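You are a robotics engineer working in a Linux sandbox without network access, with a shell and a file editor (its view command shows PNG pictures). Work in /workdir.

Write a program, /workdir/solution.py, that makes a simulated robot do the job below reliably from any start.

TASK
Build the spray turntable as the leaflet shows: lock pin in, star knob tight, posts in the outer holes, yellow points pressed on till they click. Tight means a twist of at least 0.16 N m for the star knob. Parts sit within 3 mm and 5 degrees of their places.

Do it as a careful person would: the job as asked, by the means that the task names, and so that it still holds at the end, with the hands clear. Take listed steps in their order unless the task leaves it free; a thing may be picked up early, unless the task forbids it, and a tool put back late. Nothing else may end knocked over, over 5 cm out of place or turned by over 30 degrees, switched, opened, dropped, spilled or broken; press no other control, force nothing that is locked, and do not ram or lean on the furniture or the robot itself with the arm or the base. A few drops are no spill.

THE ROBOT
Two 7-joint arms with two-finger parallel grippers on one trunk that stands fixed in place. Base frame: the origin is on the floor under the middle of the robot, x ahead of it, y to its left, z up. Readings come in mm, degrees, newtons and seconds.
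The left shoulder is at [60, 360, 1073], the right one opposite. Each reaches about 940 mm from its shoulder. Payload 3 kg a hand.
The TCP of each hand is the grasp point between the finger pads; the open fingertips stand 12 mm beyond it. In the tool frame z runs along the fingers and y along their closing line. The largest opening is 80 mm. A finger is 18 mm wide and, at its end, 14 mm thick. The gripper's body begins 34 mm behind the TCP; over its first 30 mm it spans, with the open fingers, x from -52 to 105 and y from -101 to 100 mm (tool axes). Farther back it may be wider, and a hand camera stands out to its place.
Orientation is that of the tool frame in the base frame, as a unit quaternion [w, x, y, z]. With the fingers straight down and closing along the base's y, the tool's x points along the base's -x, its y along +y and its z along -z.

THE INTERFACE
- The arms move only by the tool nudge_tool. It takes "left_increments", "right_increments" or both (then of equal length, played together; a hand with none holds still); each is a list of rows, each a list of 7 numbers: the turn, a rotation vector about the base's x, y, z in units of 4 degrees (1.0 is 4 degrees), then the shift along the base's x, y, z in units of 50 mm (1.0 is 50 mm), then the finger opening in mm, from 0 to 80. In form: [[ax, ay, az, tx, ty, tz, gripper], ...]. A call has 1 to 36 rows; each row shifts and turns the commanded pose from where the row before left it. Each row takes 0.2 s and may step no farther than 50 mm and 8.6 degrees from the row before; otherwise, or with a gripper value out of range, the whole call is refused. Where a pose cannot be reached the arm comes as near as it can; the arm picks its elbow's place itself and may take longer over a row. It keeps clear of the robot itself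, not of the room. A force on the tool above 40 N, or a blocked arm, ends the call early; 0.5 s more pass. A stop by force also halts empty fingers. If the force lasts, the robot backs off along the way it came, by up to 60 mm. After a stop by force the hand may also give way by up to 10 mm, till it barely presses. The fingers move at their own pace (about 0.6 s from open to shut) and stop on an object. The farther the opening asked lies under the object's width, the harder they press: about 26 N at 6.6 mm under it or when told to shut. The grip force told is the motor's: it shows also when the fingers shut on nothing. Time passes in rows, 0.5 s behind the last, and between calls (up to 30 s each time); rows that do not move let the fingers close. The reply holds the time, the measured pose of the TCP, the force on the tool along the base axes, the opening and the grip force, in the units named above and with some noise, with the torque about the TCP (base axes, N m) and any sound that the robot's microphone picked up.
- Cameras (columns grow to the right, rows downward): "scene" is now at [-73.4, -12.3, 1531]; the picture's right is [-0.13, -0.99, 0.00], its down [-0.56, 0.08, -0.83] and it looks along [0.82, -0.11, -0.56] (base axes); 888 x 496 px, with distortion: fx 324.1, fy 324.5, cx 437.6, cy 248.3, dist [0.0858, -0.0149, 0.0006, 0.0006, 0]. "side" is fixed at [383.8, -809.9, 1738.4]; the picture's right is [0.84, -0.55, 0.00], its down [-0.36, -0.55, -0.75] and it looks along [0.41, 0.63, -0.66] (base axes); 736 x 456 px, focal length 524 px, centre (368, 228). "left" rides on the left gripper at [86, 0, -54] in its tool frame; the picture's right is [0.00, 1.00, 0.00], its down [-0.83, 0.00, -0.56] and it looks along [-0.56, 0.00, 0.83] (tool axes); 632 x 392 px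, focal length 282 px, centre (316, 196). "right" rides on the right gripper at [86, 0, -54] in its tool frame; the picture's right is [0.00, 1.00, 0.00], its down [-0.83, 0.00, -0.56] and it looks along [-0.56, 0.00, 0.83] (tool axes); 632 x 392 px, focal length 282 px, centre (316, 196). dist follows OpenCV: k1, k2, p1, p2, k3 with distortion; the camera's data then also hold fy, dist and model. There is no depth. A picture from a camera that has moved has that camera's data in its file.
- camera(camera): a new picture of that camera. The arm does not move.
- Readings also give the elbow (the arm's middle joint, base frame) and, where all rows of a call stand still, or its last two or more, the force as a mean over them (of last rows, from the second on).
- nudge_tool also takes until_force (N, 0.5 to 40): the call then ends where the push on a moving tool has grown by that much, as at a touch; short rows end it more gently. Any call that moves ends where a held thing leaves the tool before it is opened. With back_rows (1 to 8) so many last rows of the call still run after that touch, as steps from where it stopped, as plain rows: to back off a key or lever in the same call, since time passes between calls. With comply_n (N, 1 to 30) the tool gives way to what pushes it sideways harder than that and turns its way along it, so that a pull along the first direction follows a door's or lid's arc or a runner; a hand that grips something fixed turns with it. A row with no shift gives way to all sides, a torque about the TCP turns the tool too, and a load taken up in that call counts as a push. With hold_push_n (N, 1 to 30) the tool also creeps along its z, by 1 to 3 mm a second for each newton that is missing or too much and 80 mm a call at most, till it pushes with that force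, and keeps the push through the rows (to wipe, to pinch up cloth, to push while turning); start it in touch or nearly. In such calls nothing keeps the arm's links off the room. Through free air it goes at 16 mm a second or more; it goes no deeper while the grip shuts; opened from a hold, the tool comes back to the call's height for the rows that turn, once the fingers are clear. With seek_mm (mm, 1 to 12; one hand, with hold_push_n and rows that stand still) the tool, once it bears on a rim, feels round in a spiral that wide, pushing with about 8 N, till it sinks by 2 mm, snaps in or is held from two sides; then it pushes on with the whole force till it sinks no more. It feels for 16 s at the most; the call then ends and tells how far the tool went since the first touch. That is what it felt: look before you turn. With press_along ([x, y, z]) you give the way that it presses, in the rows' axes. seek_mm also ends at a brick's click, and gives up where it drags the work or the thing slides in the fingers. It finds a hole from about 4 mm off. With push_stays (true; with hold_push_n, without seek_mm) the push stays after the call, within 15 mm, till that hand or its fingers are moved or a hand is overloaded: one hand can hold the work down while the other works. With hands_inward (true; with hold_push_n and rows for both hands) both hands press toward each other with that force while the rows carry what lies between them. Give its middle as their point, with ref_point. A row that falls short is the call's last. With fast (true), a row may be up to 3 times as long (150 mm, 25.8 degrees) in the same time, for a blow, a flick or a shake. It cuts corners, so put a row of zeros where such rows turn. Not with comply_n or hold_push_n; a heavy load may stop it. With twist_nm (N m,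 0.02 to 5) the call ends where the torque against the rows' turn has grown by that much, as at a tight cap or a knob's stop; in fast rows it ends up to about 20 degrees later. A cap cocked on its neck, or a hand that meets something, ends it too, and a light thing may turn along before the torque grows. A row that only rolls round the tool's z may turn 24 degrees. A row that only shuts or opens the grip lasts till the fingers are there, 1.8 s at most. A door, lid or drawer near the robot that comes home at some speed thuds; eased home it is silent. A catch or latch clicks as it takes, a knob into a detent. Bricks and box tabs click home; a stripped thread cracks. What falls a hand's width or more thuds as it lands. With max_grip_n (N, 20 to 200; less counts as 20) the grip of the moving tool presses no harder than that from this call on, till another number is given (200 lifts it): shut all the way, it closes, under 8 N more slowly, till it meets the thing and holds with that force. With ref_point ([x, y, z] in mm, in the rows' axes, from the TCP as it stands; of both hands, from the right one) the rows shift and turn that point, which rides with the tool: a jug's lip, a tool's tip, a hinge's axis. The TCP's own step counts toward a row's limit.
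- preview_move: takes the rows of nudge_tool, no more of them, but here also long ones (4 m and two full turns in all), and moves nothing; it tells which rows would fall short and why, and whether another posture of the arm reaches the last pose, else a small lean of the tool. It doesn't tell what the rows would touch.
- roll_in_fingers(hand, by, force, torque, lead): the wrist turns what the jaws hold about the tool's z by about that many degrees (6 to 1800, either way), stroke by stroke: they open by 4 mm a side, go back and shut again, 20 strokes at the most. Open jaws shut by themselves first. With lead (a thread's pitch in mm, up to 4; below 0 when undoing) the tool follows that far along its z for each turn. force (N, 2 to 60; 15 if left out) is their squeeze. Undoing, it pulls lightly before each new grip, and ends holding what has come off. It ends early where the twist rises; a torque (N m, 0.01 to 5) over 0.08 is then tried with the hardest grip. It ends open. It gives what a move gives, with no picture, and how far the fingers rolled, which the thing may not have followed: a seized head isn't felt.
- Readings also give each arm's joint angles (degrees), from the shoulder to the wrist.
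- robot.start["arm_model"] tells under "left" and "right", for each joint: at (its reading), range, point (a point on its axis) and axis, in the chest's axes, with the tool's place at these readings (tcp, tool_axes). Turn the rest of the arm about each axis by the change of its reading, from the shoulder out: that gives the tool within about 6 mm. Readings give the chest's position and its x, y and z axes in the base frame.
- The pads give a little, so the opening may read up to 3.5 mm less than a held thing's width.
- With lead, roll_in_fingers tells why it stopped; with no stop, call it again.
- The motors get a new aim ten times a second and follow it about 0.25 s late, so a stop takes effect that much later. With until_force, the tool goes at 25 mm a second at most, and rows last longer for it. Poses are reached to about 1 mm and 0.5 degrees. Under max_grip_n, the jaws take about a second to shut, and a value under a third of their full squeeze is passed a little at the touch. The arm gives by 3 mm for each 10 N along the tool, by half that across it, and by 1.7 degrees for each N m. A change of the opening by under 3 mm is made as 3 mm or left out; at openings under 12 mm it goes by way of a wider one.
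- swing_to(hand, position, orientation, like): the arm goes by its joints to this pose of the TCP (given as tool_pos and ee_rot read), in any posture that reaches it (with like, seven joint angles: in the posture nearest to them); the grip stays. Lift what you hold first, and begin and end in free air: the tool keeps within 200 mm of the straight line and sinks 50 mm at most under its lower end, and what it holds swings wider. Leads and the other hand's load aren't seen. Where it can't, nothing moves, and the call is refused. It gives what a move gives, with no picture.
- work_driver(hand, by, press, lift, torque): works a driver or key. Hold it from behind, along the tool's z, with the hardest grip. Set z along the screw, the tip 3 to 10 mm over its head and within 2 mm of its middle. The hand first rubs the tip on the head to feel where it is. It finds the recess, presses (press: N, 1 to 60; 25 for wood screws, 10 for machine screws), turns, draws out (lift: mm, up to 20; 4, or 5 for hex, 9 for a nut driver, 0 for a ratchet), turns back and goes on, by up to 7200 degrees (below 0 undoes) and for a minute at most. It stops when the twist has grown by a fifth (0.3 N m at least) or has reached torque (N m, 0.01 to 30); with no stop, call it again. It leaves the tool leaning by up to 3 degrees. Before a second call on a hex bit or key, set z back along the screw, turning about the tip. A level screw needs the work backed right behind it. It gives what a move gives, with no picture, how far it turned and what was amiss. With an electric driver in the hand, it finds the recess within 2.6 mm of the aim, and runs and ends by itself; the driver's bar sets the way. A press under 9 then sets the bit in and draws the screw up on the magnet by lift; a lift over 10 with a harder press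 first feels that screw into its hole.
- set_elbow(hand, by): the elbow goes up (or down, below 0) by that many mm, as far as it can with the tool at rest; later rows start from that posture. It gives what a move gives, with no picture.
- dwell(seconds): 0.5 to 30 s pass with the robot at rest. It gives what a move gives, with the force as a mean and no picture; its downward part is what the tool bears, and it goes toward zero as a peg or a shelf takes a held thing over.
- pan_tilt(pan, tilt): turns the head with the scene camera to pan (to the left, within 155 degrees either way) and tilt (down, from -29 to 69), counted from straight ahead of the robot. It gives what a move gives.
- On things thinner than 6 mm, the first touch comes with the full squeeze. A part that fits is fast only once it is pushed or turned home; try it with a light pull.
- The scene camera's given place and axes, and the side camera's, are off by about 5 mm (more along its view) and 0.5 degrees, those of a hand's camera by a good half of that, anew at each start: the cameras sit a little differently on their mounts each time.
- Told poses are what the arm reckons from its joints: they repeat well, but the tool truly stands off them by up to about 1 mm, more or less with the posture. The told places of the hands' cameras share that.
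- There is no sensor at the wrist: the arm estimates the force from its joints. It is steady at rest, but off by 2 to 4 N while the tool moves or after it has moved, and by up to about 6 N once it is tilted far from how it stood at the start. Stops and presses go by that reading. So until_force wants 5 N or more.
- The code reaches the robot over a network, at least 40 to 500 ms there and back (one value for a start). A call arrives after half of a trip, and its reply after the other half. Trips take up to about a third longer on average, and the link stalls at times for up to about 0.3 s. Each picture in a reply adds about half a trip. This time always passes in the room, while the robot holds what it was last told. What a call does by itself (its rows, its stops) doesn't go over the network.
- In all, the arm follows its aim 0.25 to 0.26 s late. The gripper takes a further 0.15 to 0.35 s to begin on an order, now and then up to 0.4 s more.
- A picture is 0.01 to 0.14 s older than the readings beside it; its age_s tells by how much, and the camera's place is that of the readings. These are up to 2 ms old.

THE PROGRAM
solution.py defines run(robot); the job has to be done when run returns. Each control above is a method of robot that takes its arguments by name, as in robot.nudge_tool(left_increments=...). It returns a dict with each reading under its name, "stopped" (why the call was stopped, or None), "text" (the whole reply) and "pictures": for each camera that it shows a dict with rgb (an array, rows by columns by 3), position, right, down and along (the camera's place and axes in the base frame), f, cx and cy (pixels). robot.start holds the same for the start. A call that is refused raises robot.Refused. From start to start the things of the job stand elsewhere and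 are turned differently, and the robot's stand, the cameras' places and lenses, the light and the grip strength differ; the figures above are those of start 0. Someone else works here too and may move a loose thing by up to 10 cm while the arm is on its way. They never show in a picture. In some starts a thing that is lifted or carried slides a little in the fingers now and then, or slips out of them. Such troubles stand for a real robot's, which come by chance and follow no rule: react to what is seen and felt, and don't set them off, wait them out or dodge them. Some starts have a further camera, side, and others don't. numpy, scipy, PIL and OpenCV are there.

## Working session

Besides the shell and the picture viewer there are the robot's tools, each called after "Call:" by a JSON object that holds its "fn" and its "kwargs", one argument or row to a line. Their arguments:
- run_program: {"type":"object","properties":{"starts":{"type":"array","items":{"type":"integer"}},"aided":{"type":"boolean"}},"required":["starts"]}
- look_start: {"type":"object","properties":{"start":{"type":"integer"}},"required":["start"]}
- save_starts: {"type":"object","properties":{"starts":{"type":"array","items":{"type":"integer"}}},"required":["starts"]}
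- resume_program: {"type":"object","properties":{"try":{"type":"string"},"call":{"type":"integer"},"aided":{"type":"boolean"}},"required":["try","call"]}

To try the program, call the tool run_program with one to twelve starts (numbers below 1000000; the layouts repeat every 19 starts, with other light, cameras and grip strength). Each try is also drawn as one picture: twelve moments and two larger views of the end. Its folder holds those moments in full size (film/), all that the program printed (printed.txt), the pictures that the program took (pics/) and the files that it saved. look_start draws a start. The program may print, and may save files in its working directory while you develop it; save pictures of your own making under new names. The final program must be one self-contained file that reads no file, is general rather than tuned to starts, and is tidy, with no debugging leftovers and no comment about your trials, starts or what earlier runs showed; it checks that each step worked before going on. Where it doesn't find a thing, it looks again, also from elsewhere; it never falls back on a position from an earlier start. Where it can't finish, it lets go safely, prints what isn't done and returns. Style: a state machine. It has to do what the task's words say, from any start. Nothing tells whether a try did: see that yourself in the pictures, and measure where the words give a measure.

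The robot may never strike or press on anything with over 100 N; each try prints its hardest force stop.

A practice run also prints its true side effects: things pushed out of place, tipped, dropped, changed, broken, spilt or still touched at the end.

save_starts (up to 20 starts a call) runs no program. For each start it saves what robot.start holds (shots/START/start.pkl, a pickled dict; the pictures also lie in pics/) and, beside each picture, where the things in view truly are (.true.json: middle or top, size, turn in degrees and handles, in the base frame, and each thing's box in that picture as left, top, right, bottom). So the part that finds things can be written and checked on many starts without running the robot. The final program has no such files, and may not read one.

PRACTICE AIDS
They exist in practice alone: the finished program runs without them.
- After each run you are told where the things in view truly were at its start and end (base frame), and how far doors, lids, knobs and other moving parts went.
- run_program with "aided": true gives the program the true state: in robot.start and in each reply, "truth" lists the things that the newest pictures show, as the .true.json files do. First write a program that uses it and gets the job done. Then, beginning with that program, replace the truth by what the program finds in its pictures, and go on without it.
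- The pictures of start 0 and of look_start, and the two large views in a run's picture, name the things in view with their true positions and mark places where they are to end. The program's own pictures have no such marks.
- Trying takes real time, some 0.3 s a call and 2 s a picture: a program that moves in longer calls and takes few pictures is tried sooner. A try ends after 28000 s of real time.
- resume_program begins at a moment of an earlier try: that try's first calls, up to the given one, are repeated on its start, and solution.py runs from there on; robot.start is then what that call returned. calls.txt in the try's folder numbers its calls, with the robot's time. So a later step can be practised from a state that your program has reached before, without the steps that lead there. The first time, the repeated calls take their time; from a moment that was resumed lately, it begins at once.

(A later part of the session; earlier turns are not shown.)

```bash
cd /workdir && ls && wc -l src/* && ls runs | tail -20 && cat dev/build.py && cat dev/tail.py
```

```text
dev
pics
runs
shots
solution.py
src
src_v1
start0
  104 src/10_geometry.py
  156 src/20_shape.py
  238 src/30_kit.py
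   41 src/35_hand.py
  135 src/40_vision.py
  107 src/45_finding.py
  258 src/47_search.py
  125 src/50_room.py
  162 src/55_plan.py
  117 src/60_arm.py
  482 src/70_job.py
 1925 total
002_start1
003_start1
004_start1
005_start1
006_start1
007_start1
008_start1
009_start1
010_start1
011_start1
012_start0
012_start1
012_start11
012_start2
013_start0
014_start0
015_start0
016_start0
import sys,glob
# build.py final | dev [resume.pkl] [extra.py]
src='\n\n'.join(open(f).read().rstrip('\n')+'\n' for f in sorted(glob.glob('/workdir/src/*.py')))
if sys.argv[1]=='dev':
    res=[a for a in sys.argv[2:] if a.endswith('.pkl')]
    src+="\nRESUME=%r\nSTATES=[n for n in 'find_base survey choose approach grasp carry align insert tighten click set_down release verify inspect recover put_away drag finish'.split() if hasattr(Job,n)]\n"%('/workdir/'+res[0] if res else None)
    src+=open('/workdir/dev/tail.py').read()
    for a in sys.argv[2:]:
        if a.endswith('.py'): src+='\n'+open(a).read()
open('/workdir/solution.py','w').write(src); compile(src,'solution.py','exec'); print(len(src.splitlines()),'lines')


# ======== development harness ========
import pickle, time as _time, os as _os
np.set_printoptions(precision=2, suppress=True, linewidth=200)
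_KNOWN = ('time', 'left_', 'right_', 'chest', 'head pan', 'left joints', 'right joints', 'truth')
MOST_PICS = 190
Job.MOST_TROUBLES = 6
class _Spy:
    def __init__(s, robot): s.r = robot; s.start = robot.start; s.Refused = robot.Refused; s.n = 0; s.truth = robot.start.get('truth'); s.job = None; s.t = 0; s.pics = 0
    def __getattr__(s, name):
        f = getattr(s.r, name)
        def call(**kw):
            rep = f(**kw); s.n += 1
            s.t = rep.get('time', s.t)
            if rep.get('truth'): s.truth = rep['truth']
            if name == 'camera':
                p = dict(rep['pictures'][kw['camera']]); p['rgb'] = cv2.imencode('.png', p['rgb'])[1]
                j = s.job; a = j.arm
                pickle.dump({'pic': p, 'truth': rep.get('truth'), 'mount': a and a.mount, 'width': a and a.width, 'held': j.held, 'kind': j.part and j.part.kind.name, 'state': s.state, 'step': j.step and j.step.name,
                             'parts': [(q.kind.name, q.pose) for q in j.parts]}, open('v%03d.pkl' % s.n, 'wb'))
                print('      pic', s.n); s.pics += 1
                if s.pics == MOST_PICS: raise GiveUp('dev: too many pictures')
            elif name != 'preview_move':
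                extra = [l for l in rep['text'].split('\n') if l and not l.startswith(_KNOWN) and not l.startswith('stops so far')]
                for h in ('left', 'right'):
                    q = np.array(rep.get(h + '_joint angles', [0] * 7))
                    if (h + '_increments' in kw or kw.get('hand') == h) and (np.abs(q[[0, 2, 4]]).max() > 140 or name == 'swing_to'): print('      JOINTS #%d' % s.n, name, h, q.round())
                if extra:
                    h = 'left' if 'left_increments' in kw or kw.get('hand') == 'left' else 'right'
                    print('      #%d' % s.n, [k for k in kw if 'incr' not in k], [e[:170] for e in extra], rep[h + '_tool_pos'], rep[h + '_contact_force'])
            return rep
        return call
_NAMES = {'roller': 'nylon roller', 'bushing': 'bronze bushing', 'platter': 'platter', 'lock pin': 'lock pin', 'long arm': 'long arm', 'short arm': 'short arm', 'washer': 'thick washer', 'star knob': 'star knob', 'post': 'riser post', 'point': 'cone point'}
def _err(spy, kind, pose):
    if not spy.truth: return ''
    c = carry(pose, kind.middle); T = [t for t in spy.truth if t['name'] == _NAMES.get(kind.name)]
    if not T: return 'err ?'
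    t = min(T, key=lambda t: np.linalg.norm(c - t['centre']))
    return 'err %s tilt %s' % (c - t['centre'], t.get('tilt'))
def _vec(T): return np.r_[T[:3, 3], np.degrees(Rotation.from_matrix(T[:3, :3]).as_rotvec())]
def _wrap_state(name):
    f = getattr(Job, name)
    def g(self, *a, **k):
        spy = self.robot; spy.state = name; t0 = _time.process_time()
        if name in ('choose', 'survey'): _dump(self, name)
        old = list(self.parts)
        r = f(self, *a, **k)
        msg = ''
        if name == 'survey':
            msg = '\n' + '\n'.join('    %s %s lean %.0f %s' % (p.kind.name, carry(inverse(self.base.pose) @ p.pose, p.kind.middle), lean_of(p.pose), _err(spy, p.kind, p.pose)) for p in self.parts if p.host is None and p not in old)
            msg += '\n  SEARCH ' + '; '.join('%s %.2f' % (n, f.score) for n, _, f in DEBUG) + ' missing ' + str([k.name for k in KINDS if self.missing(k)]); DEBUG.clear()
            msg += '\n    base %s yaw %.2f ' % (self.base.pose[:3, 3], yaw_of(self.base.pose)) + ' '.join('%s %s' % (a.name, _vec(a.mount)) for a in self.arms if a.mount is not None)
        if name == 'choose' and self.part is not None and r == self.approach:
            m = self.move; d = lambda T: 'yaw %.0f lean %.0f' % (yaw_and_lean(T)[0], np.linalg.norm(yaw_and_lean(T)[1]))
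            msg = '== %s: %s cost %.1f grip %s %s -> %s mounting %s' % (self.step.name, m.arm.name, m.cost, m.grip[:3, 3], d(m.source @ m.grip), d(m.goal @ m.grip), m.mounting)
        if name == 'approach': msg = _err(spy, self.part.kind, self.part.pose)
        if name == 'grasp': msg = 'w %.1f gf %.0f q %s' % (self.arm.width, self.arm.reading('gripper_force'), self.arm.reading('joint angles').round())
        if name in ('align', 'insert') and self.held is not None:
            msg = 'inhand %s seat %s' % (_vec(self.held @ self.move.grip), self.seat[:3, 3] - self.step.place[:3, 3])
            if name == 'insert': msg += ' at %s q %s' % ((self.arm.tool @ self.held)[:3, 3] - self.goal[:3, 3], self.arm.reading('joint angles').round())
        print('[%d t%.0f c%.1f] %s %s' % (spy.n, spy.t, _time.process_time() - t0, name, msg))
        return r
    g.__name__ = name
    setattr(Job, name, g)
for _n in STATES: _wrap_state(_n)
_refine = refine
def refine(views, shape, pose, spread, *a, **k):
    r = _refine(views, shape, pose, spread, *a, **k)
    import sys
    who = sys._getframe(1).f_code.co_name
    if who in ('sight_host', 'sight_held', 'approach', 'verify'):
        D = r[0] @ inverse(pose); print('      %s q%.2f d %s r %s' % (who, r[1], r[0][:3, 3] - pose[:3, 3], _vec(D)[3:]))
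    return r
def _dump(j, name):
    idx = lambda p: None if p is None else j.parts.index(p)
    pickle.dump({'parts': [(p.kind.name, p.local, idx(p.host)) for p in j.parts], 'steps': [idx(s.part) for s in j.steps], 'stands': [(next(k.name for k in KINDS if k.stand is s), p) for s, p in j.stands],
                 'arms': [(a.mount, a.fee) for a in j.arms], 'arm': j.arm and j.arms.index(j.arm), 'surveys': j.surveys, 'state': name, 'spot': j.spot, 'step': j.step and j.steps.index(j.step), 'secured': [s.secured for s in j.steps]}, open('%s%03d.pkl' % ('s' if name == 'choose' else 'u', j.robot.n), 'wb'))
def _load(j, f):
    d = pickle.load(open(f, 'rb')); K = {k.name: k for k in KINDS + (BASE,)}
    j.parts = [Part(K[n], l) for n, l, _ in d['parts']]
    for p, (_, _, h) in zip(j.parts, d['parts']): p.host = None if h is None else j.parts[h]
    j.base = j.parts[0]; j.steps = leaflet_steps(j.base)
    for s, i in zip(j.steps, d['steps']): s.part = None if i is None else j.parts[i]
    j.stands = [(K[n].stand, p) for n, p in d['stands']]
    for a, (m, fee) in zip(j.arms, d['arms']): a.mount, a.fee = m, fee
    j.arm = None if d['arm'] is None else j.arms[d['arm']]; j.surveys = d['surveys']; j.spot = d.get('spot'); j.step = None if d.get('step') is None else j.steps[d['step']]
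    for s, c in zip(j.steps, d.get('secured', ())): s.secured = c
    return d.get('state', 'choose')
def run(robot):
    spy = _Spy(robot)
    if RESUME and 'arm_model' not in robot.start:
        robot.start['arm_model'] = pickle.load(open('/workdir/shots/0/start.pkl', 'rb'))['arm_model']
    job = Job(spy); spy.job = job
    if RESUME:
        job.find_base = getattr(job, _load(job, RESUME)); spy.n = int(_os.path.basename(RESUME)[1:-4])
    import io, contextlib
    job.run()
```

```bash
cd /workdir && cat src/10_geometry.py src/20_shape.py src/30_kit.py src/35_hand.py
```

```text
import functools
import itertools
import math
from dataclasses import dataclass, field

import cv2
import numpy as np
from scipy.spatial.transform import Rotation

# ----------------------------------------------------------------------------
# Poses (4 x 4, mm and degrees)
# ----------------------------------------------------------------------------

UP = np.array([0.0, 0.0, 1.0])


def unit(v):
    v = np.asarray(v, float)
    return v / (np.linalg.norm(v, axis=-1, keepdims=True) + 1e-12)


def wrap(angle, period=360.0):
    return (angle + period / 2) % period - period / 2


def heading(v):
    return math.degrees(math.atan2(v[1], v[0]))


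def toward(angle):
    return np.array([math.cos(math.radians(angle)), math.sin(math.radians(angle)), 0.0])


def shift(x=0.0, y=0.0, z=0.0):
    pose = np.eye(4)
    pose[:3, 3] = x, y, z
    return pose


def turn(x=0.0, y=0.0, z=0.0):
    """The turn by a rotation vector."""
    pose = np.eye(4)
    pose[:3, :3] = cv2.Rodrigues(np.radians([float(x), float(y), float(z)]))[0]
    return pose


def twist(v):
    """A shift (v[:3]) with a turn (v[3:])."""
    pose = turn(*v[3:6])
    pose[:3, 3] = v[:3]
    return pose


def inverse(pose):
    out = np.eye(4)
    out[:3, :3] = pose[:3, :3].T
    out[:3, 3] = -pose[:3, :3].T @ pose[:3, 3]
    return out


def carry(pose, points):
    return np.asarray(points, float) @ pose[:3, :3].T + pose[:3, 3]


def rotation_between(a, b):
    """The rotation vector, in the outer frame, that turns pose a into pose b."""
    return np.degrees(Rotation.from_matrix(b[:3, :3] @ a[:3, :3].T).as_rotvec())


def yaw_of(pose):
    return heading(pose[:3, 0])


def lean_of(pose):
    return math.degrees(math.acos(np.clip(pose[2, 2], -1, 1)))


def gap(a, b):
    """The level distance of two poses."""
    return float(np.linalg.norm(a[:2, 3] - b[:2, 3]))


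def raised(pose, by):
    return shift(z=by) @ pose


def nudged(pose, x, y, z, yaw):
    """A pose shifted, and turned about the upright through its origin."""
    out = turn(z=yaw) @ pose
    out[:3, 3] = pose[:3, 3] + (x, y, z)
    return out


def grid(x=(0,), y=(0,), z=(0,), rx=(0,), ry=(0,), rz=(0,)):
    """All twists with these values."""
    return list(itertools.product(x, y, z, rx, ry, rz))


def blend(a, b, t):
    pose = turn(*(t * rotation_between(a, b))) @ a
    pose[:3, 3] = (1 - t) * a[:3, 3] + t * b[:3, 3]
    return pose


# ----------------------------------------------------------------------------
# Shapes: edges to find in pictures, and convex solids that hide them
# ----------------------------------------------------------------------------

def spans(normals, offsets, feet, axis):
    """Where lines through the feet along an axis enter and leave a convex solid (NaN if they miss it)."""
    speed = np.where(np.abs(normals[:, axis]) < 1e-6, 1e-9, normals[:, axis])
    t = (offsets - feet @ normals.T) / speed
    enter, leave = np.where(speed < 0, t, -np.inf).max(1), np.where(speed > 0, t, np.inf).min(1)
    return np.where(enter <= leave, [enter, leave], np.nan)


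class Shape:
    SPACING = 1.0

    def __init__(self):
        self.points = np.zeros((0, 3))
        self.tangents = np.zeros((0, 3))
        self.flanks = []
        self.solids = []

    def _edge(self, points, tangents, at):
        at = np.eye(4) if at is None else at
        self.points = np.vstack([self.points, carry(at, points)])
        self.tangents = np.vstack([self.tangents, tangents @ at[:3, :3].T])
        return self

    def line(self, a, b, at=None):
        a, b = np.array(a, float), np.array(b, float)
        n = np.linalg.norm(b - a) / self.SPACING
        n = max(2, round(min(n, 6 + 3 * math.sqrt(n))))
        along = (np.arange(n)[:, None] + 0.7) / (n + 0.4)
        return self._edge(a + along * (b - a), np.tile(unit(b - a), (n, 1)), at)

    def loop(self, corners, at=None):
        for a, b in zip(corners, list(corners[1:]) + [corners[0]]):
            self.line(a, b, at)
        return self

    def ring(self, radius, z, at=None):
        a = np.linspace(0, 2 * math.pi, max(16, round(2 * math.pi * radius / self.SPACING)), endpoint=False)
        c, s = np.cos(a), np.sin(a)
        return self._edge(np.c_[radius * c, radius * s, 0 * a + z], np.c_[-s, c, 0 * a], at)

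    def solid(self, normals, offsets, corners, at=None):
        at = np.eye(4) if at is None else at
        normals = np.asarray(normals, float) @ at[:3, :3].T
        self.solids.append((normals, np.asarray(offsets) + normals @ at[:3, 3], carry(at, corners)))
        return self

    def box(self, x, y, z, at=None, edges=True):
        corners = [(a, b, c) for a in x for b in y for c in z]
        self.solid(np.vstack([np.eye(3), -np.eye(3)]), [x[1], y[1], z[1], -x[0], -y[0], -z[0]], corners, at)
        for i in range(8 if edges else 0):
            for bit in (1, 2, 4):
                if not i & bit:
                    self.line(corners[i], corners[i | bit], at)
        return self

    def prism(self, outline, z, at=None):
        """A solid without edges, over a convex outline that runs anticlockwise."""
        outline = np.array(outline, float)
        sides = unit(np.c_[(np.roll(outline, -1, 0) - outline)[:, ::-1] * (1, -1), np.zeros(len(outline))])
        offsets = np.r_[(sides[:, :2] * outline).sum(1), z[1], -z[0]]
        return self.solid(np.vstack([sides, UP, -UP]), offsets, [(*p, h) for p in outline for h in z], at)

    def round(self, profile, rings=(), at=None):
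        """A turned piece: (radius, z) from the foot up, with rings at these of its corners."""
        at = np.eye(4) if at is None else at
        a = np.linspace(0, 2 * math.pi, 20, endpoint=False)
        circle = np.c_[np.cos(a), np.sin(a)]
        for (r0, z0), (r1, z1) in zip(profile, profile[1:]):
            if z1 > z0:
                self.flanks.append((r0, z0, r1, z1, at))
                sides = unit(np.c_[circle * (z1 - z0), np.full(20, r0 - r1)])
                side = sides[0] @ (r0, 0, z0) - 0.013 * max(r0, r1) * sides[0, 0]
                corners = np.vstack([np.c_[circle * r, np.full(20, z)] for r, z in ((r0, z0), (r1, z1))])
                self.solid(np.vstack([sides, UP, -UP]), np.r_[np.full(20, side), z1, -z0], corners, at)
        for i in rings:
            self.ring(*profile[i], at)
        return self

    def add(self, other, at, edges=True):
        if edges:
            self._edge(other.points, other.tangents, at)
            self.flanks += [(*flank[:4], at @ flank[4]) for flank in other.flanks]
        for solid in other.solids:
            self.solid(*solid, at)
        return self

    def near_line(self, a, b, distance):
        """The solids that come within a distance of the line from a to b."""
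        shape = Shape()
        for solid in self.solids:
            middle = solid[2].mean(0)
            foot = a + np.clip((middle - a) @ (b - a) / ((b - a) @ (b - a)), 0, 1) * (b - a)
            if np.linalg.norm(middle - foot) < distance + np.linalg.norm(solid[2] - middle, axis=1).max():
                shape.solids.append(solid)
        return shape

    def corners(self):
        return np.vstack([corners for _, _, corners in self.solids])

    def contains(self, points, margin=0.0):
        inside = [np.all(points @ normals.T <= offsets + margin, axis=1) for normals, offsets, _ in self.solids]
        return np.any(inside + [np.zeros(len(points), bool)], axis=0)

    def skin(self, margin, spacing):
        """Points all over the solids, grown by the margin."""
        points = []
        for normals, offsets, corners in self.solids:
            low, high = corners.min(0) - margin, corners.max(0) + margin
            counts = np.ceil((high - low) / spacing).astype(int) + 1
            for axis in range(3):
                ticks = [np.linspace(low[i], high[i], counts[i]) if i != axis else [0.0] for i in range(3)]
                feet = np.stack(np.meshgrid(*ticks), -1).reshape(-1, 3)
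                for end in spans(normals, offsets + margin + 1e-6, feet, axis):
                    points.append((feet + np.eye(3)[axis] * end[:, None])[np.isfinite(end)])
        points = np.vstack(points)
        return points[np.unique(np.round(points / (0.5 * spacing)), axis=0, return_index=True)[1]]

    def outline(self, eye):
        """All edge points and tangents for an eye, the hidden ones too."""
        points, tangents = [self.points], [self.tangents]
        for r0, z0, r1, z1, at in self.flanks:
            e = carry(inverse(at), eye)
            cosine = (r0 + (r1 - r0) * (e[2] - z0) / (z1 - z0)) / (math.hypot(e[0], e[1]) + 1e-9)
            n = round((z1 - z0) / self.SPACING)
            if abs(cosine) < 0.95 and n:
                along = (np.arange(n)[:, None] + 0.5) / n
                for side in (-1, 1):
                    out = toward(heading(e) + side * math.degrees(math.acos(cosine)))
                    a, b = carry(at, [out * r0 + UP * z0, out * r1 + UP * z1])
                    points.append(a + along * (b - a))
                    tangents.append(np.tile(unit(b - a), (n, 1)))
        return np.vstack(points), np.vstack(tangents)

    def hides(self, eye, points, margin=-0.15):
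        """Which points lie behind or in a solid, grown by the margin."""
        hidden = np.zeros(len(points), bool)
        rays = points - eye
        directions = unit(rays)
        for normals, offsets, corners in self.solids:
            middle = corners.mean(0)
            size = np.linalg.norm(corners - middle, axis=1).max() + abs(margin) * 2
            miss = np.sum((middle - eye) ** 2) - (directions @ (middle - eye)) ** 2
            near = np.flatnonzero(~hidden & (miss < size ** 2))
            if len(near):
                speed = rays[near] @ normals.T
                speed[np.abs(speed) < 1e-9] = 1e-9
                t = (offsets + margin - normals @ eye) / speed
                enter = np.where(speed < 0, t, 0).max(1)
                hidden[near] = enter < np.minimum(np.where(speed > 0, t, 1).min(1), 1)
        return hidden


# ----------------------------------------------------------------------------
# The kit. The base's frame lies on the board under the spindle, with the red
# socket at 225 degrees; the parts' frames have z along their holes or axles.
# ----------------------------------------------------------------------------

DOWN = turn(y=180)
SAME = np.eye(4)
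SOCKET = turn(z=225) @ shift(73)
BASE_RADIUS, BASE_TOP = 95.0, 16.0
THREAD_PITCH, THREAD_START, KNOB_HOME = 1.25, 94.0, 86.0


def base_shape():
    shape = Shape().round([(95, 4), (95, 14.2), (94.4, BASE_TOP)], rings=(2,))
    side = [(11, 16), (11, 40.7), (5.2, 40.7), (3.3, 38), (3.3, 29.5)]
    cheek = side + [(-y, z) for y, z in side[::-1]]
    for angle, xs in itertools.product(range(0, 360, 90), ((50.5, 55.5), (68.5, 73.5))):
        at = turn(z=angle)
        for x in xs:
            shape.loop([(x, y, z) for y, z in cheek], at)
        for y, z in cheek:
            shape.line((xs[0], y, z), (xs[1], y, z), at)
        shape.box(xs, (-11, 11), (16, 29.5), at, False)
        shape.box(xs, (4, 11), (16, 40.7), at, False).box(xs, (-11, -4), (16, 40.7), at, False)
    shape.round([(6, 16), (6, 80)], rings=(0,)).round([(4, 80), (4, 96), (3.2, 97.4)], rings=(2,))
    shape.round([(9, 16), (9, 40.3)], rings=(0, 1), at=SOCKET).ring(4.2, 40.5, SOCKET)
    return shape.loop([(60.7, -23.2, 16.2), (75, -23.2, 16.2), (75, 23.2, 16.2), (60.7, 23.2, 16.2)], turn(z=135))


def platter_shape():
    shape = Shape().round([(80, 0), (80, 8)], rings=(0, 1)).box((-26, 26), (-26, 26), (8, 18)).ring(11.4, 18)
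    for x, y in itertools.product(((13, 26), (-26, -13)), ((10.5, 26), (-26, -10.5))):
        shape.box(x, y, (18, 35.7))
    for at in (turn(z=45), turn(z=225)):
        notch = [(80, -4.4, 8), (67.6, -4.4, 8), (67.6, 4.4, 8), (80, 4.4, 8)]
        for a, b in zip(notch, notch[1:]):
            shape.line(a, b, at)
    return shape


def bar_shape(length, width, holes, notch, web):
    """An arm of the cross; between its halves only the web (from z, to z) is left."""
    shape, half = Shape(), width / 2
    for at in (SAME, turn(z=180)):
        shape.box((notch, length / 2), (-half, half), (0, 18), at, False)
        cut = [(0, web[0]), (notch, web[0]), (notch, 0)] if web[0] else [(0, 0)]
        top = [(notch, 18), (notch, web[1]), (0, web[1])] if web[1] < 18 else [(0, 18)]
        side = cut + [(length / 2, 0), (length / 2, 18)] + top
        for y, (a, b) in itertools.product((-half, half), zip(side, side[1:])):
            shape.line((a[0], y, a[1]), (b[0], y, b[1]), at)
        for x, z in side[1:-1]:
            shape.line((x, -half, z), (x, half, z), at)
        for x in holes:
            shape.ring(4.2, 18, at @ shift(x)).ring(4.2, 0, at @ shift(x))
    return shape.box((-notch, notch), (-half, half), web, edges=False).ring(6.3, web[1]).ring(6.3, web[0])


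def knob_shape():
    shape = Shape().round([(10, 0), (10, 14)], rings=(0,))
    rim = [toward(a) * (18 + 1.8 * math.cos(math.radians(6 * a))) for a in range(0, 360, 6)]
    for z in (14, 26.8):
        shape.loop([p + UP * z for p in rim])
    for angle in (0, 60, 120):
        lobes = [(19.8, -2), (19.8, 2), (14, 8), (-14, 8), (-19.8, 2), (-19.8, -2), (-14, -8), (14, -8)]
        shape.prism(lobes, (14, 26.8), turn(z=angle))
    return shape


def block(half, height):
    return Shape().box((-half, half), (-half, half), (0, height))


def turns(step):
    return [turn(z=a) for a in range(0, 360, step)]


def both_ways(spins, middle):
    return spins + [spin @ shift(z=middle) @ turn(y=180) @ shift(z=-middle) for spin in spins]


@dataclass(eq=False)
class Kind:
    """A sort of part.

    holds are (cost, frame): a tool may point down the frame's z and close along its y, on the
    waist (from z, to z). spins turn the part into itself; doubts hardly change its outline.
    It can lie at its leans. lead is the way from its first touch to its seat; the hand may stop
    by slack short of that seat, or let it go by drop above it; one that catches does so within that
    slack. It is handed out on a stand, raised.
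    """
    name: str
    shape: Shape
    colour: str
    width: float
    waist: tuple
    holds: list
    spins: list
    leans: tuple
    lead: float
    slack: float = 2.5
    drop: float = 0.0
    catches: bool = False
    stand: Shape = None
    raised: float = 0.0
    doubts: list = field(default_factory=grid)

    def __post_init__(self):
        poses = [turn(x=lean) for lean in self.leans]
        self.rests = [raised(pose, -carry(pose, self.shape.corners())[:, 2].min()) for pose in poses]
        self.middle = (self.shape.corners().min(0) + self.shape.corners().max(0)) / 2
        self.size = np.linalg.norm(self.shape.corners() - self.middle, axis=1).max()
        self.is_round = len(self.spins) > 12


def alike(kind, a, b, distance, degrees):
    """Whether two poses of a part differ by no more than this, apart from turns into itself."""
    cosine = max(np.trace(a[:3, :3].T @ b[:3, :3] @ spin[:3, :3]) - 1 for spin in kind.spins) / 2
    near = np.linalg.norm(carry(a, kind.middle) - carry(b, kind.middle)) <= distance
    return near and cosine >= math.cos(math.radians(degrees))


def heights(costs):
    return [(cost, shift(z=z)) for z, cost in costs.items()]


def along_bar():
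    return [(x / 20 + z / 6 - 4.4, shift(x, 0, z)) for x in (42, 55, 70) for z in (14, 17)]


BASE = Kind("base", base_shape(), "blue", 0, (0, 0), [], [SAME], (0,), lead=0)
ROLLER = Kind(
    "roller", Shape().round([(13.2, -6), (14, -5.2), (14, 5.2), (13.2, 6)], rings=(1, 2))
    .round([(2.2, -15), (2.85, -14.4), (2.85, 14.4), (2.2, 15)], rings=(0, 3)),
    "white", 28, (-5.2, 5.2), [(0, turn(y=90))], both_ways(turns(10), 0), (90, 39.3), lead=23, slack=3, drop=6)
BUSHING = Kind(
    "bushing", Shape().round([(10.3, 0), (10.8, 0.5), (10.8, 39.5), (10.3, 40)], rings=(1, 2)).ring(6.1, 40).ring(6.1, 0),
    "bronze", 22, (0.5, 39.5), heights({40: 0, 35: 0.3, 28: 1, 20: 1.5}), both_ways(turns(15), 20), (0, 90),
    lead=81, drop=25)
PLATTER = Kind(
    "platter", platter_shape(), "steel", 52, (8, 35.7),
    [(cost, shift(z=z) @ turn(z=a)) for z, cost in ((22, 0), (25, 0.3)) for a in (0, 90)], turns(180), (0,),
    lead=51, catches=True, doubts=grid(rz=range(0, 180, 6)))
PIN = Kind(
    "lock pin", Shape().round([(2.2, 0), (3.7, 4), (3.7, 30)], rings=(0,))
    .round([(8.9, 30), (8.9, 44.2), (7.2, 46)], rings=(0, 2)),
    "red", 18, (30, 44.2), heights({43: 0, 38: 0.3, 33: 1}), turns(15), (100, 90, 180),
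    lead=30, stand=block(14, 31), raised=1)
LONG_ARM = Kind(
    "long arm", bar_shape(300, 24, (95, 132), 10.5, (0, 9)), "beech", 24, (0, 18), along_bar(), turns(180), (0, 90, 180),
    lead=33, drop=12, doubts=grid(x=range(-140, 141, 7)))
SHORT_ARM = Kind(
    "short arm", bar_shape(220, 20, (60, 94), 12.5, (9, 18)), "walnut", 20, (0, 18), along_bar(), turns(180), (0, 90, 180),
    lead=33, drop=12, doubts=grid(x=range(-49, 50, 7)))
WASHER = Kind(
    "washer", Shape().round([(14.4, 0), (14.8, 0.4), (14.8, 3.6), (14.4, 4)], rings=(1, 2)).ring(4.2, 4).ring(4.2, 0),
    "steel", 30, (0.4, 3.6), heights({7: 0, 9.7: 1.5}), both_ways(turns(15), 2), (0,),
    lead=15, drop=9, stand=block(8, 7), raised=7)
KNOB = Kind(
    "star knob", knob_shape(), "black", 36, (14, 26.8), heights({23: 0, 20: 0.3}), turns(60), (0, 62, 90, 180),
    lead=4, slack=2, doubts=grid(rz=range(0, 60, 15)))
POST = Kind(
    "post", Shape().round([(2.7, 0), (3.9, 2), (3.9, 14)]).round([(9.85, 14.2), (9.85, 34.4), (8.5, 35.8)], rings=(0, 1))
    .round([(3.9, 35.8), (3.9, 41.5), (2.8, 44)], rings=(2,)),
    "black", 20, (14.2, 34.4), heights({29: 0, 32: 0.5, 25: 0.3, 21: 0.6}), turns(15), (90,),
    lead=14, slack=1.8, stand=block(14, 15), raised=1)
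CONE = Kind(
    "point", Shape().round([(12, 0), (12, 12.8), (0.9, 34)], rings=(0,)),
    "yellow", 24, (0, 12.8), heights({13: 0, 10: 0.2, 6: 0.6}), turns(15), (0, 90, 117.6), lead=8, slack=3)
KINDS = (PLATTER, ROLLER, KNOB, POST, CONE, PIN, BUSHING, WASHER, LONG_ARM, SHORT_ARM)


@dataclass(eq=False)
class Part:
    """A thing on the bench; once it is mounted, its pose is counted from its host."""
    kind: Kind
    local: np.ndarray
    host: "Part" = None

    @property
    def pose(self):
        return self.local if self.host is None else self.host.pose @ self.local

    @property
    def middle(self):
        return carry(self.pose, self.kind.middle)


@dataclass(eq=False)
class Step:
    """A picture of the leaflet: a part goes to its seat on the part of an earlier step."""
    name: str
    kind: Kind
    host: "Step"
    seat: np.ndarray
    part: Part = None
    tries: int = 0
    secured: bool = False

    @property
    def place(self):
        return self.host.part.pose @ self.seat

    @property
    def home(self):
        """Where the part ends up on its host; for the knob that is at the end of the thread."""
        return shift(z=KNOB_HOME) if self.kind is KNOB else self.seat

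    @property
    def final(self):
        return self.host.part.pose @ self.home

    def holds(self, pose, height):
        """Whether a part in this pose sits in its seat, by no more than the height above it."""
        offset = carry(pose, self.kind.middle) - carry(self.final, self.kind.middle)
        upright = lean_of(pose) < 8 if self.kind is KNOB else alike(self.kind, pose, self.final, 99, 9)
        return upright and np.linalg.norm(offset[:2]) < 3.5 and -3 < offset[2] < height


def leaflet_steps(base):
    foot = Step("base", BASE, None, SAME, base)
    platter = Step("platter on the bushing", PLATTER, foot, shift(z=46))
    long_arm = Step("long arm in the hub", LONG_ARM, platter, shift(z=18) @ turn(z=90))
    short_arm = Step("short arm in the hub", SHORT_ARM, platter, shift(z=18))
    holes = [(short_arm, 94), (long_arm, 132), (long_arm, -132), (short_arm, -94)]
    posts = [Step(f"post {i + 1} in its outer hole", POST, arm, shift(x, 0, 4)) for i, (arm, x) in enumerate(holes)]
    forks = [turn(z=angle) @ shift(62, 0, 32) @ turn(y=90) for angle in (0, 90, 270, 180)]
    return [
        *(Step(f"roller {i + 1} in its fork", ROLLER, foot, seat) for i, seat in enumerate(forks)),
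        Step("bushing on the spindle", BUSHING, foot, shift(z=BASE_TOP)),
        platter,
        Step("lock pin in", PIN, foot, SOCKET @ shift(z=24)),
        long_arm,
        short_arm,
        Step("washer on the spindle", WASHER, foot, shift(z=82)),
        Step("star knob tight", KNOB, foot, shift(z=THREAD_START)),
        *posts,
        *(Step(f"point {i + 1} clicked on", CONE, post, shift(z=36)) for i, post in enumerate(posts)),
    ]
# ----------------------------------------------------------------------------
# The hand, in the tool's frame
# ----------------------------------------------------------------------------

CAMERA = shift(86, 0, -54.5) @ turn(y=-34.25) @ turn(z=90)
SIDEWAYS = np.array([[0.0, 0, 1, 0], [1, 0, 0, 0], [0, 1, 0, 0], [0, 0, 0, 1]])


def fingers_shape(opening, tips=8.85):
    """The fingers, with the edges that the hand's camera sees of them."""
    shape = Shape()
    for side in (SAME, turn(z=180)):
        at = side @ shift(y=opening / 2) @ SIDEWAYS
        shape.prism([(0, -6.3), (15.5, -6.3), (14.2, tips), (0, tips)], (-9, 9), at)
        shape.prism([(13, -18), (25, -20), (15.5, -6.3), (8, -6.3)], (-9, 9), at)
        shape.prism([(10, -34), (26, -34), (25, -18), (10, -18)], (-10, 10), at)
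    edges = [((9, 1.5, 8.85), (9, 14.2, 8.85)), ((9, 9.2, 8.85), (9, 9.3, -5.3)), ((9, 14.2, 7.8), (9, 14.3, -5.3)),
             ((-8.4, 1.5, -6.3), (-8.4, 8, -6.3)), ((-8.4, 8, -6.3), (9, 8.1, -6.3)),
             ((9, 15.5, -6.3), (9, 24.5, -20)), ((-8.4, 8, -7.3), (-8.4, 12.5, -16))]
    for side, ends in itertools.product((1, -1), edges):
        shape.line(*[(x, side * (opening / 2 + y), z) for x, y, z in ends])
    return shape


def body_shape():
    shape = Shape().prism([(-31, -100), (31, -100), (20, -34), (-20, -34)], (-101, 101), turn(x=90))
    shape.box((-52, -30), (-16, 16), (-82, -44), edges=False).box((77, 109), (-14, 14), (-82, -50), edges=False)
    shape.box((25, 78), (-8, 8), (-100, -65), edges=False)
    return shape.round([(52, -250), (48, -100)])


@functools.lru_cache(maxsize=None)
def finger_points(opening, margin):
    return fingers_shape(opening, tips=12).skin(margin, 4)


@functools.lru_cache(maxsize=None)
def hand_points(opening, finger_margin, body_margin):
    fingers = finger_points(opening, finger_margin)
    fine, coarse = body_shape().skin(body_margin, 4.5), body_shape().skin(body_margin, 10)
    return np.vstack([fingers, fine[fine[:, 2] > -46], coarse[coarse[:, 2] <= -46]]).astype(np.float32)
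```

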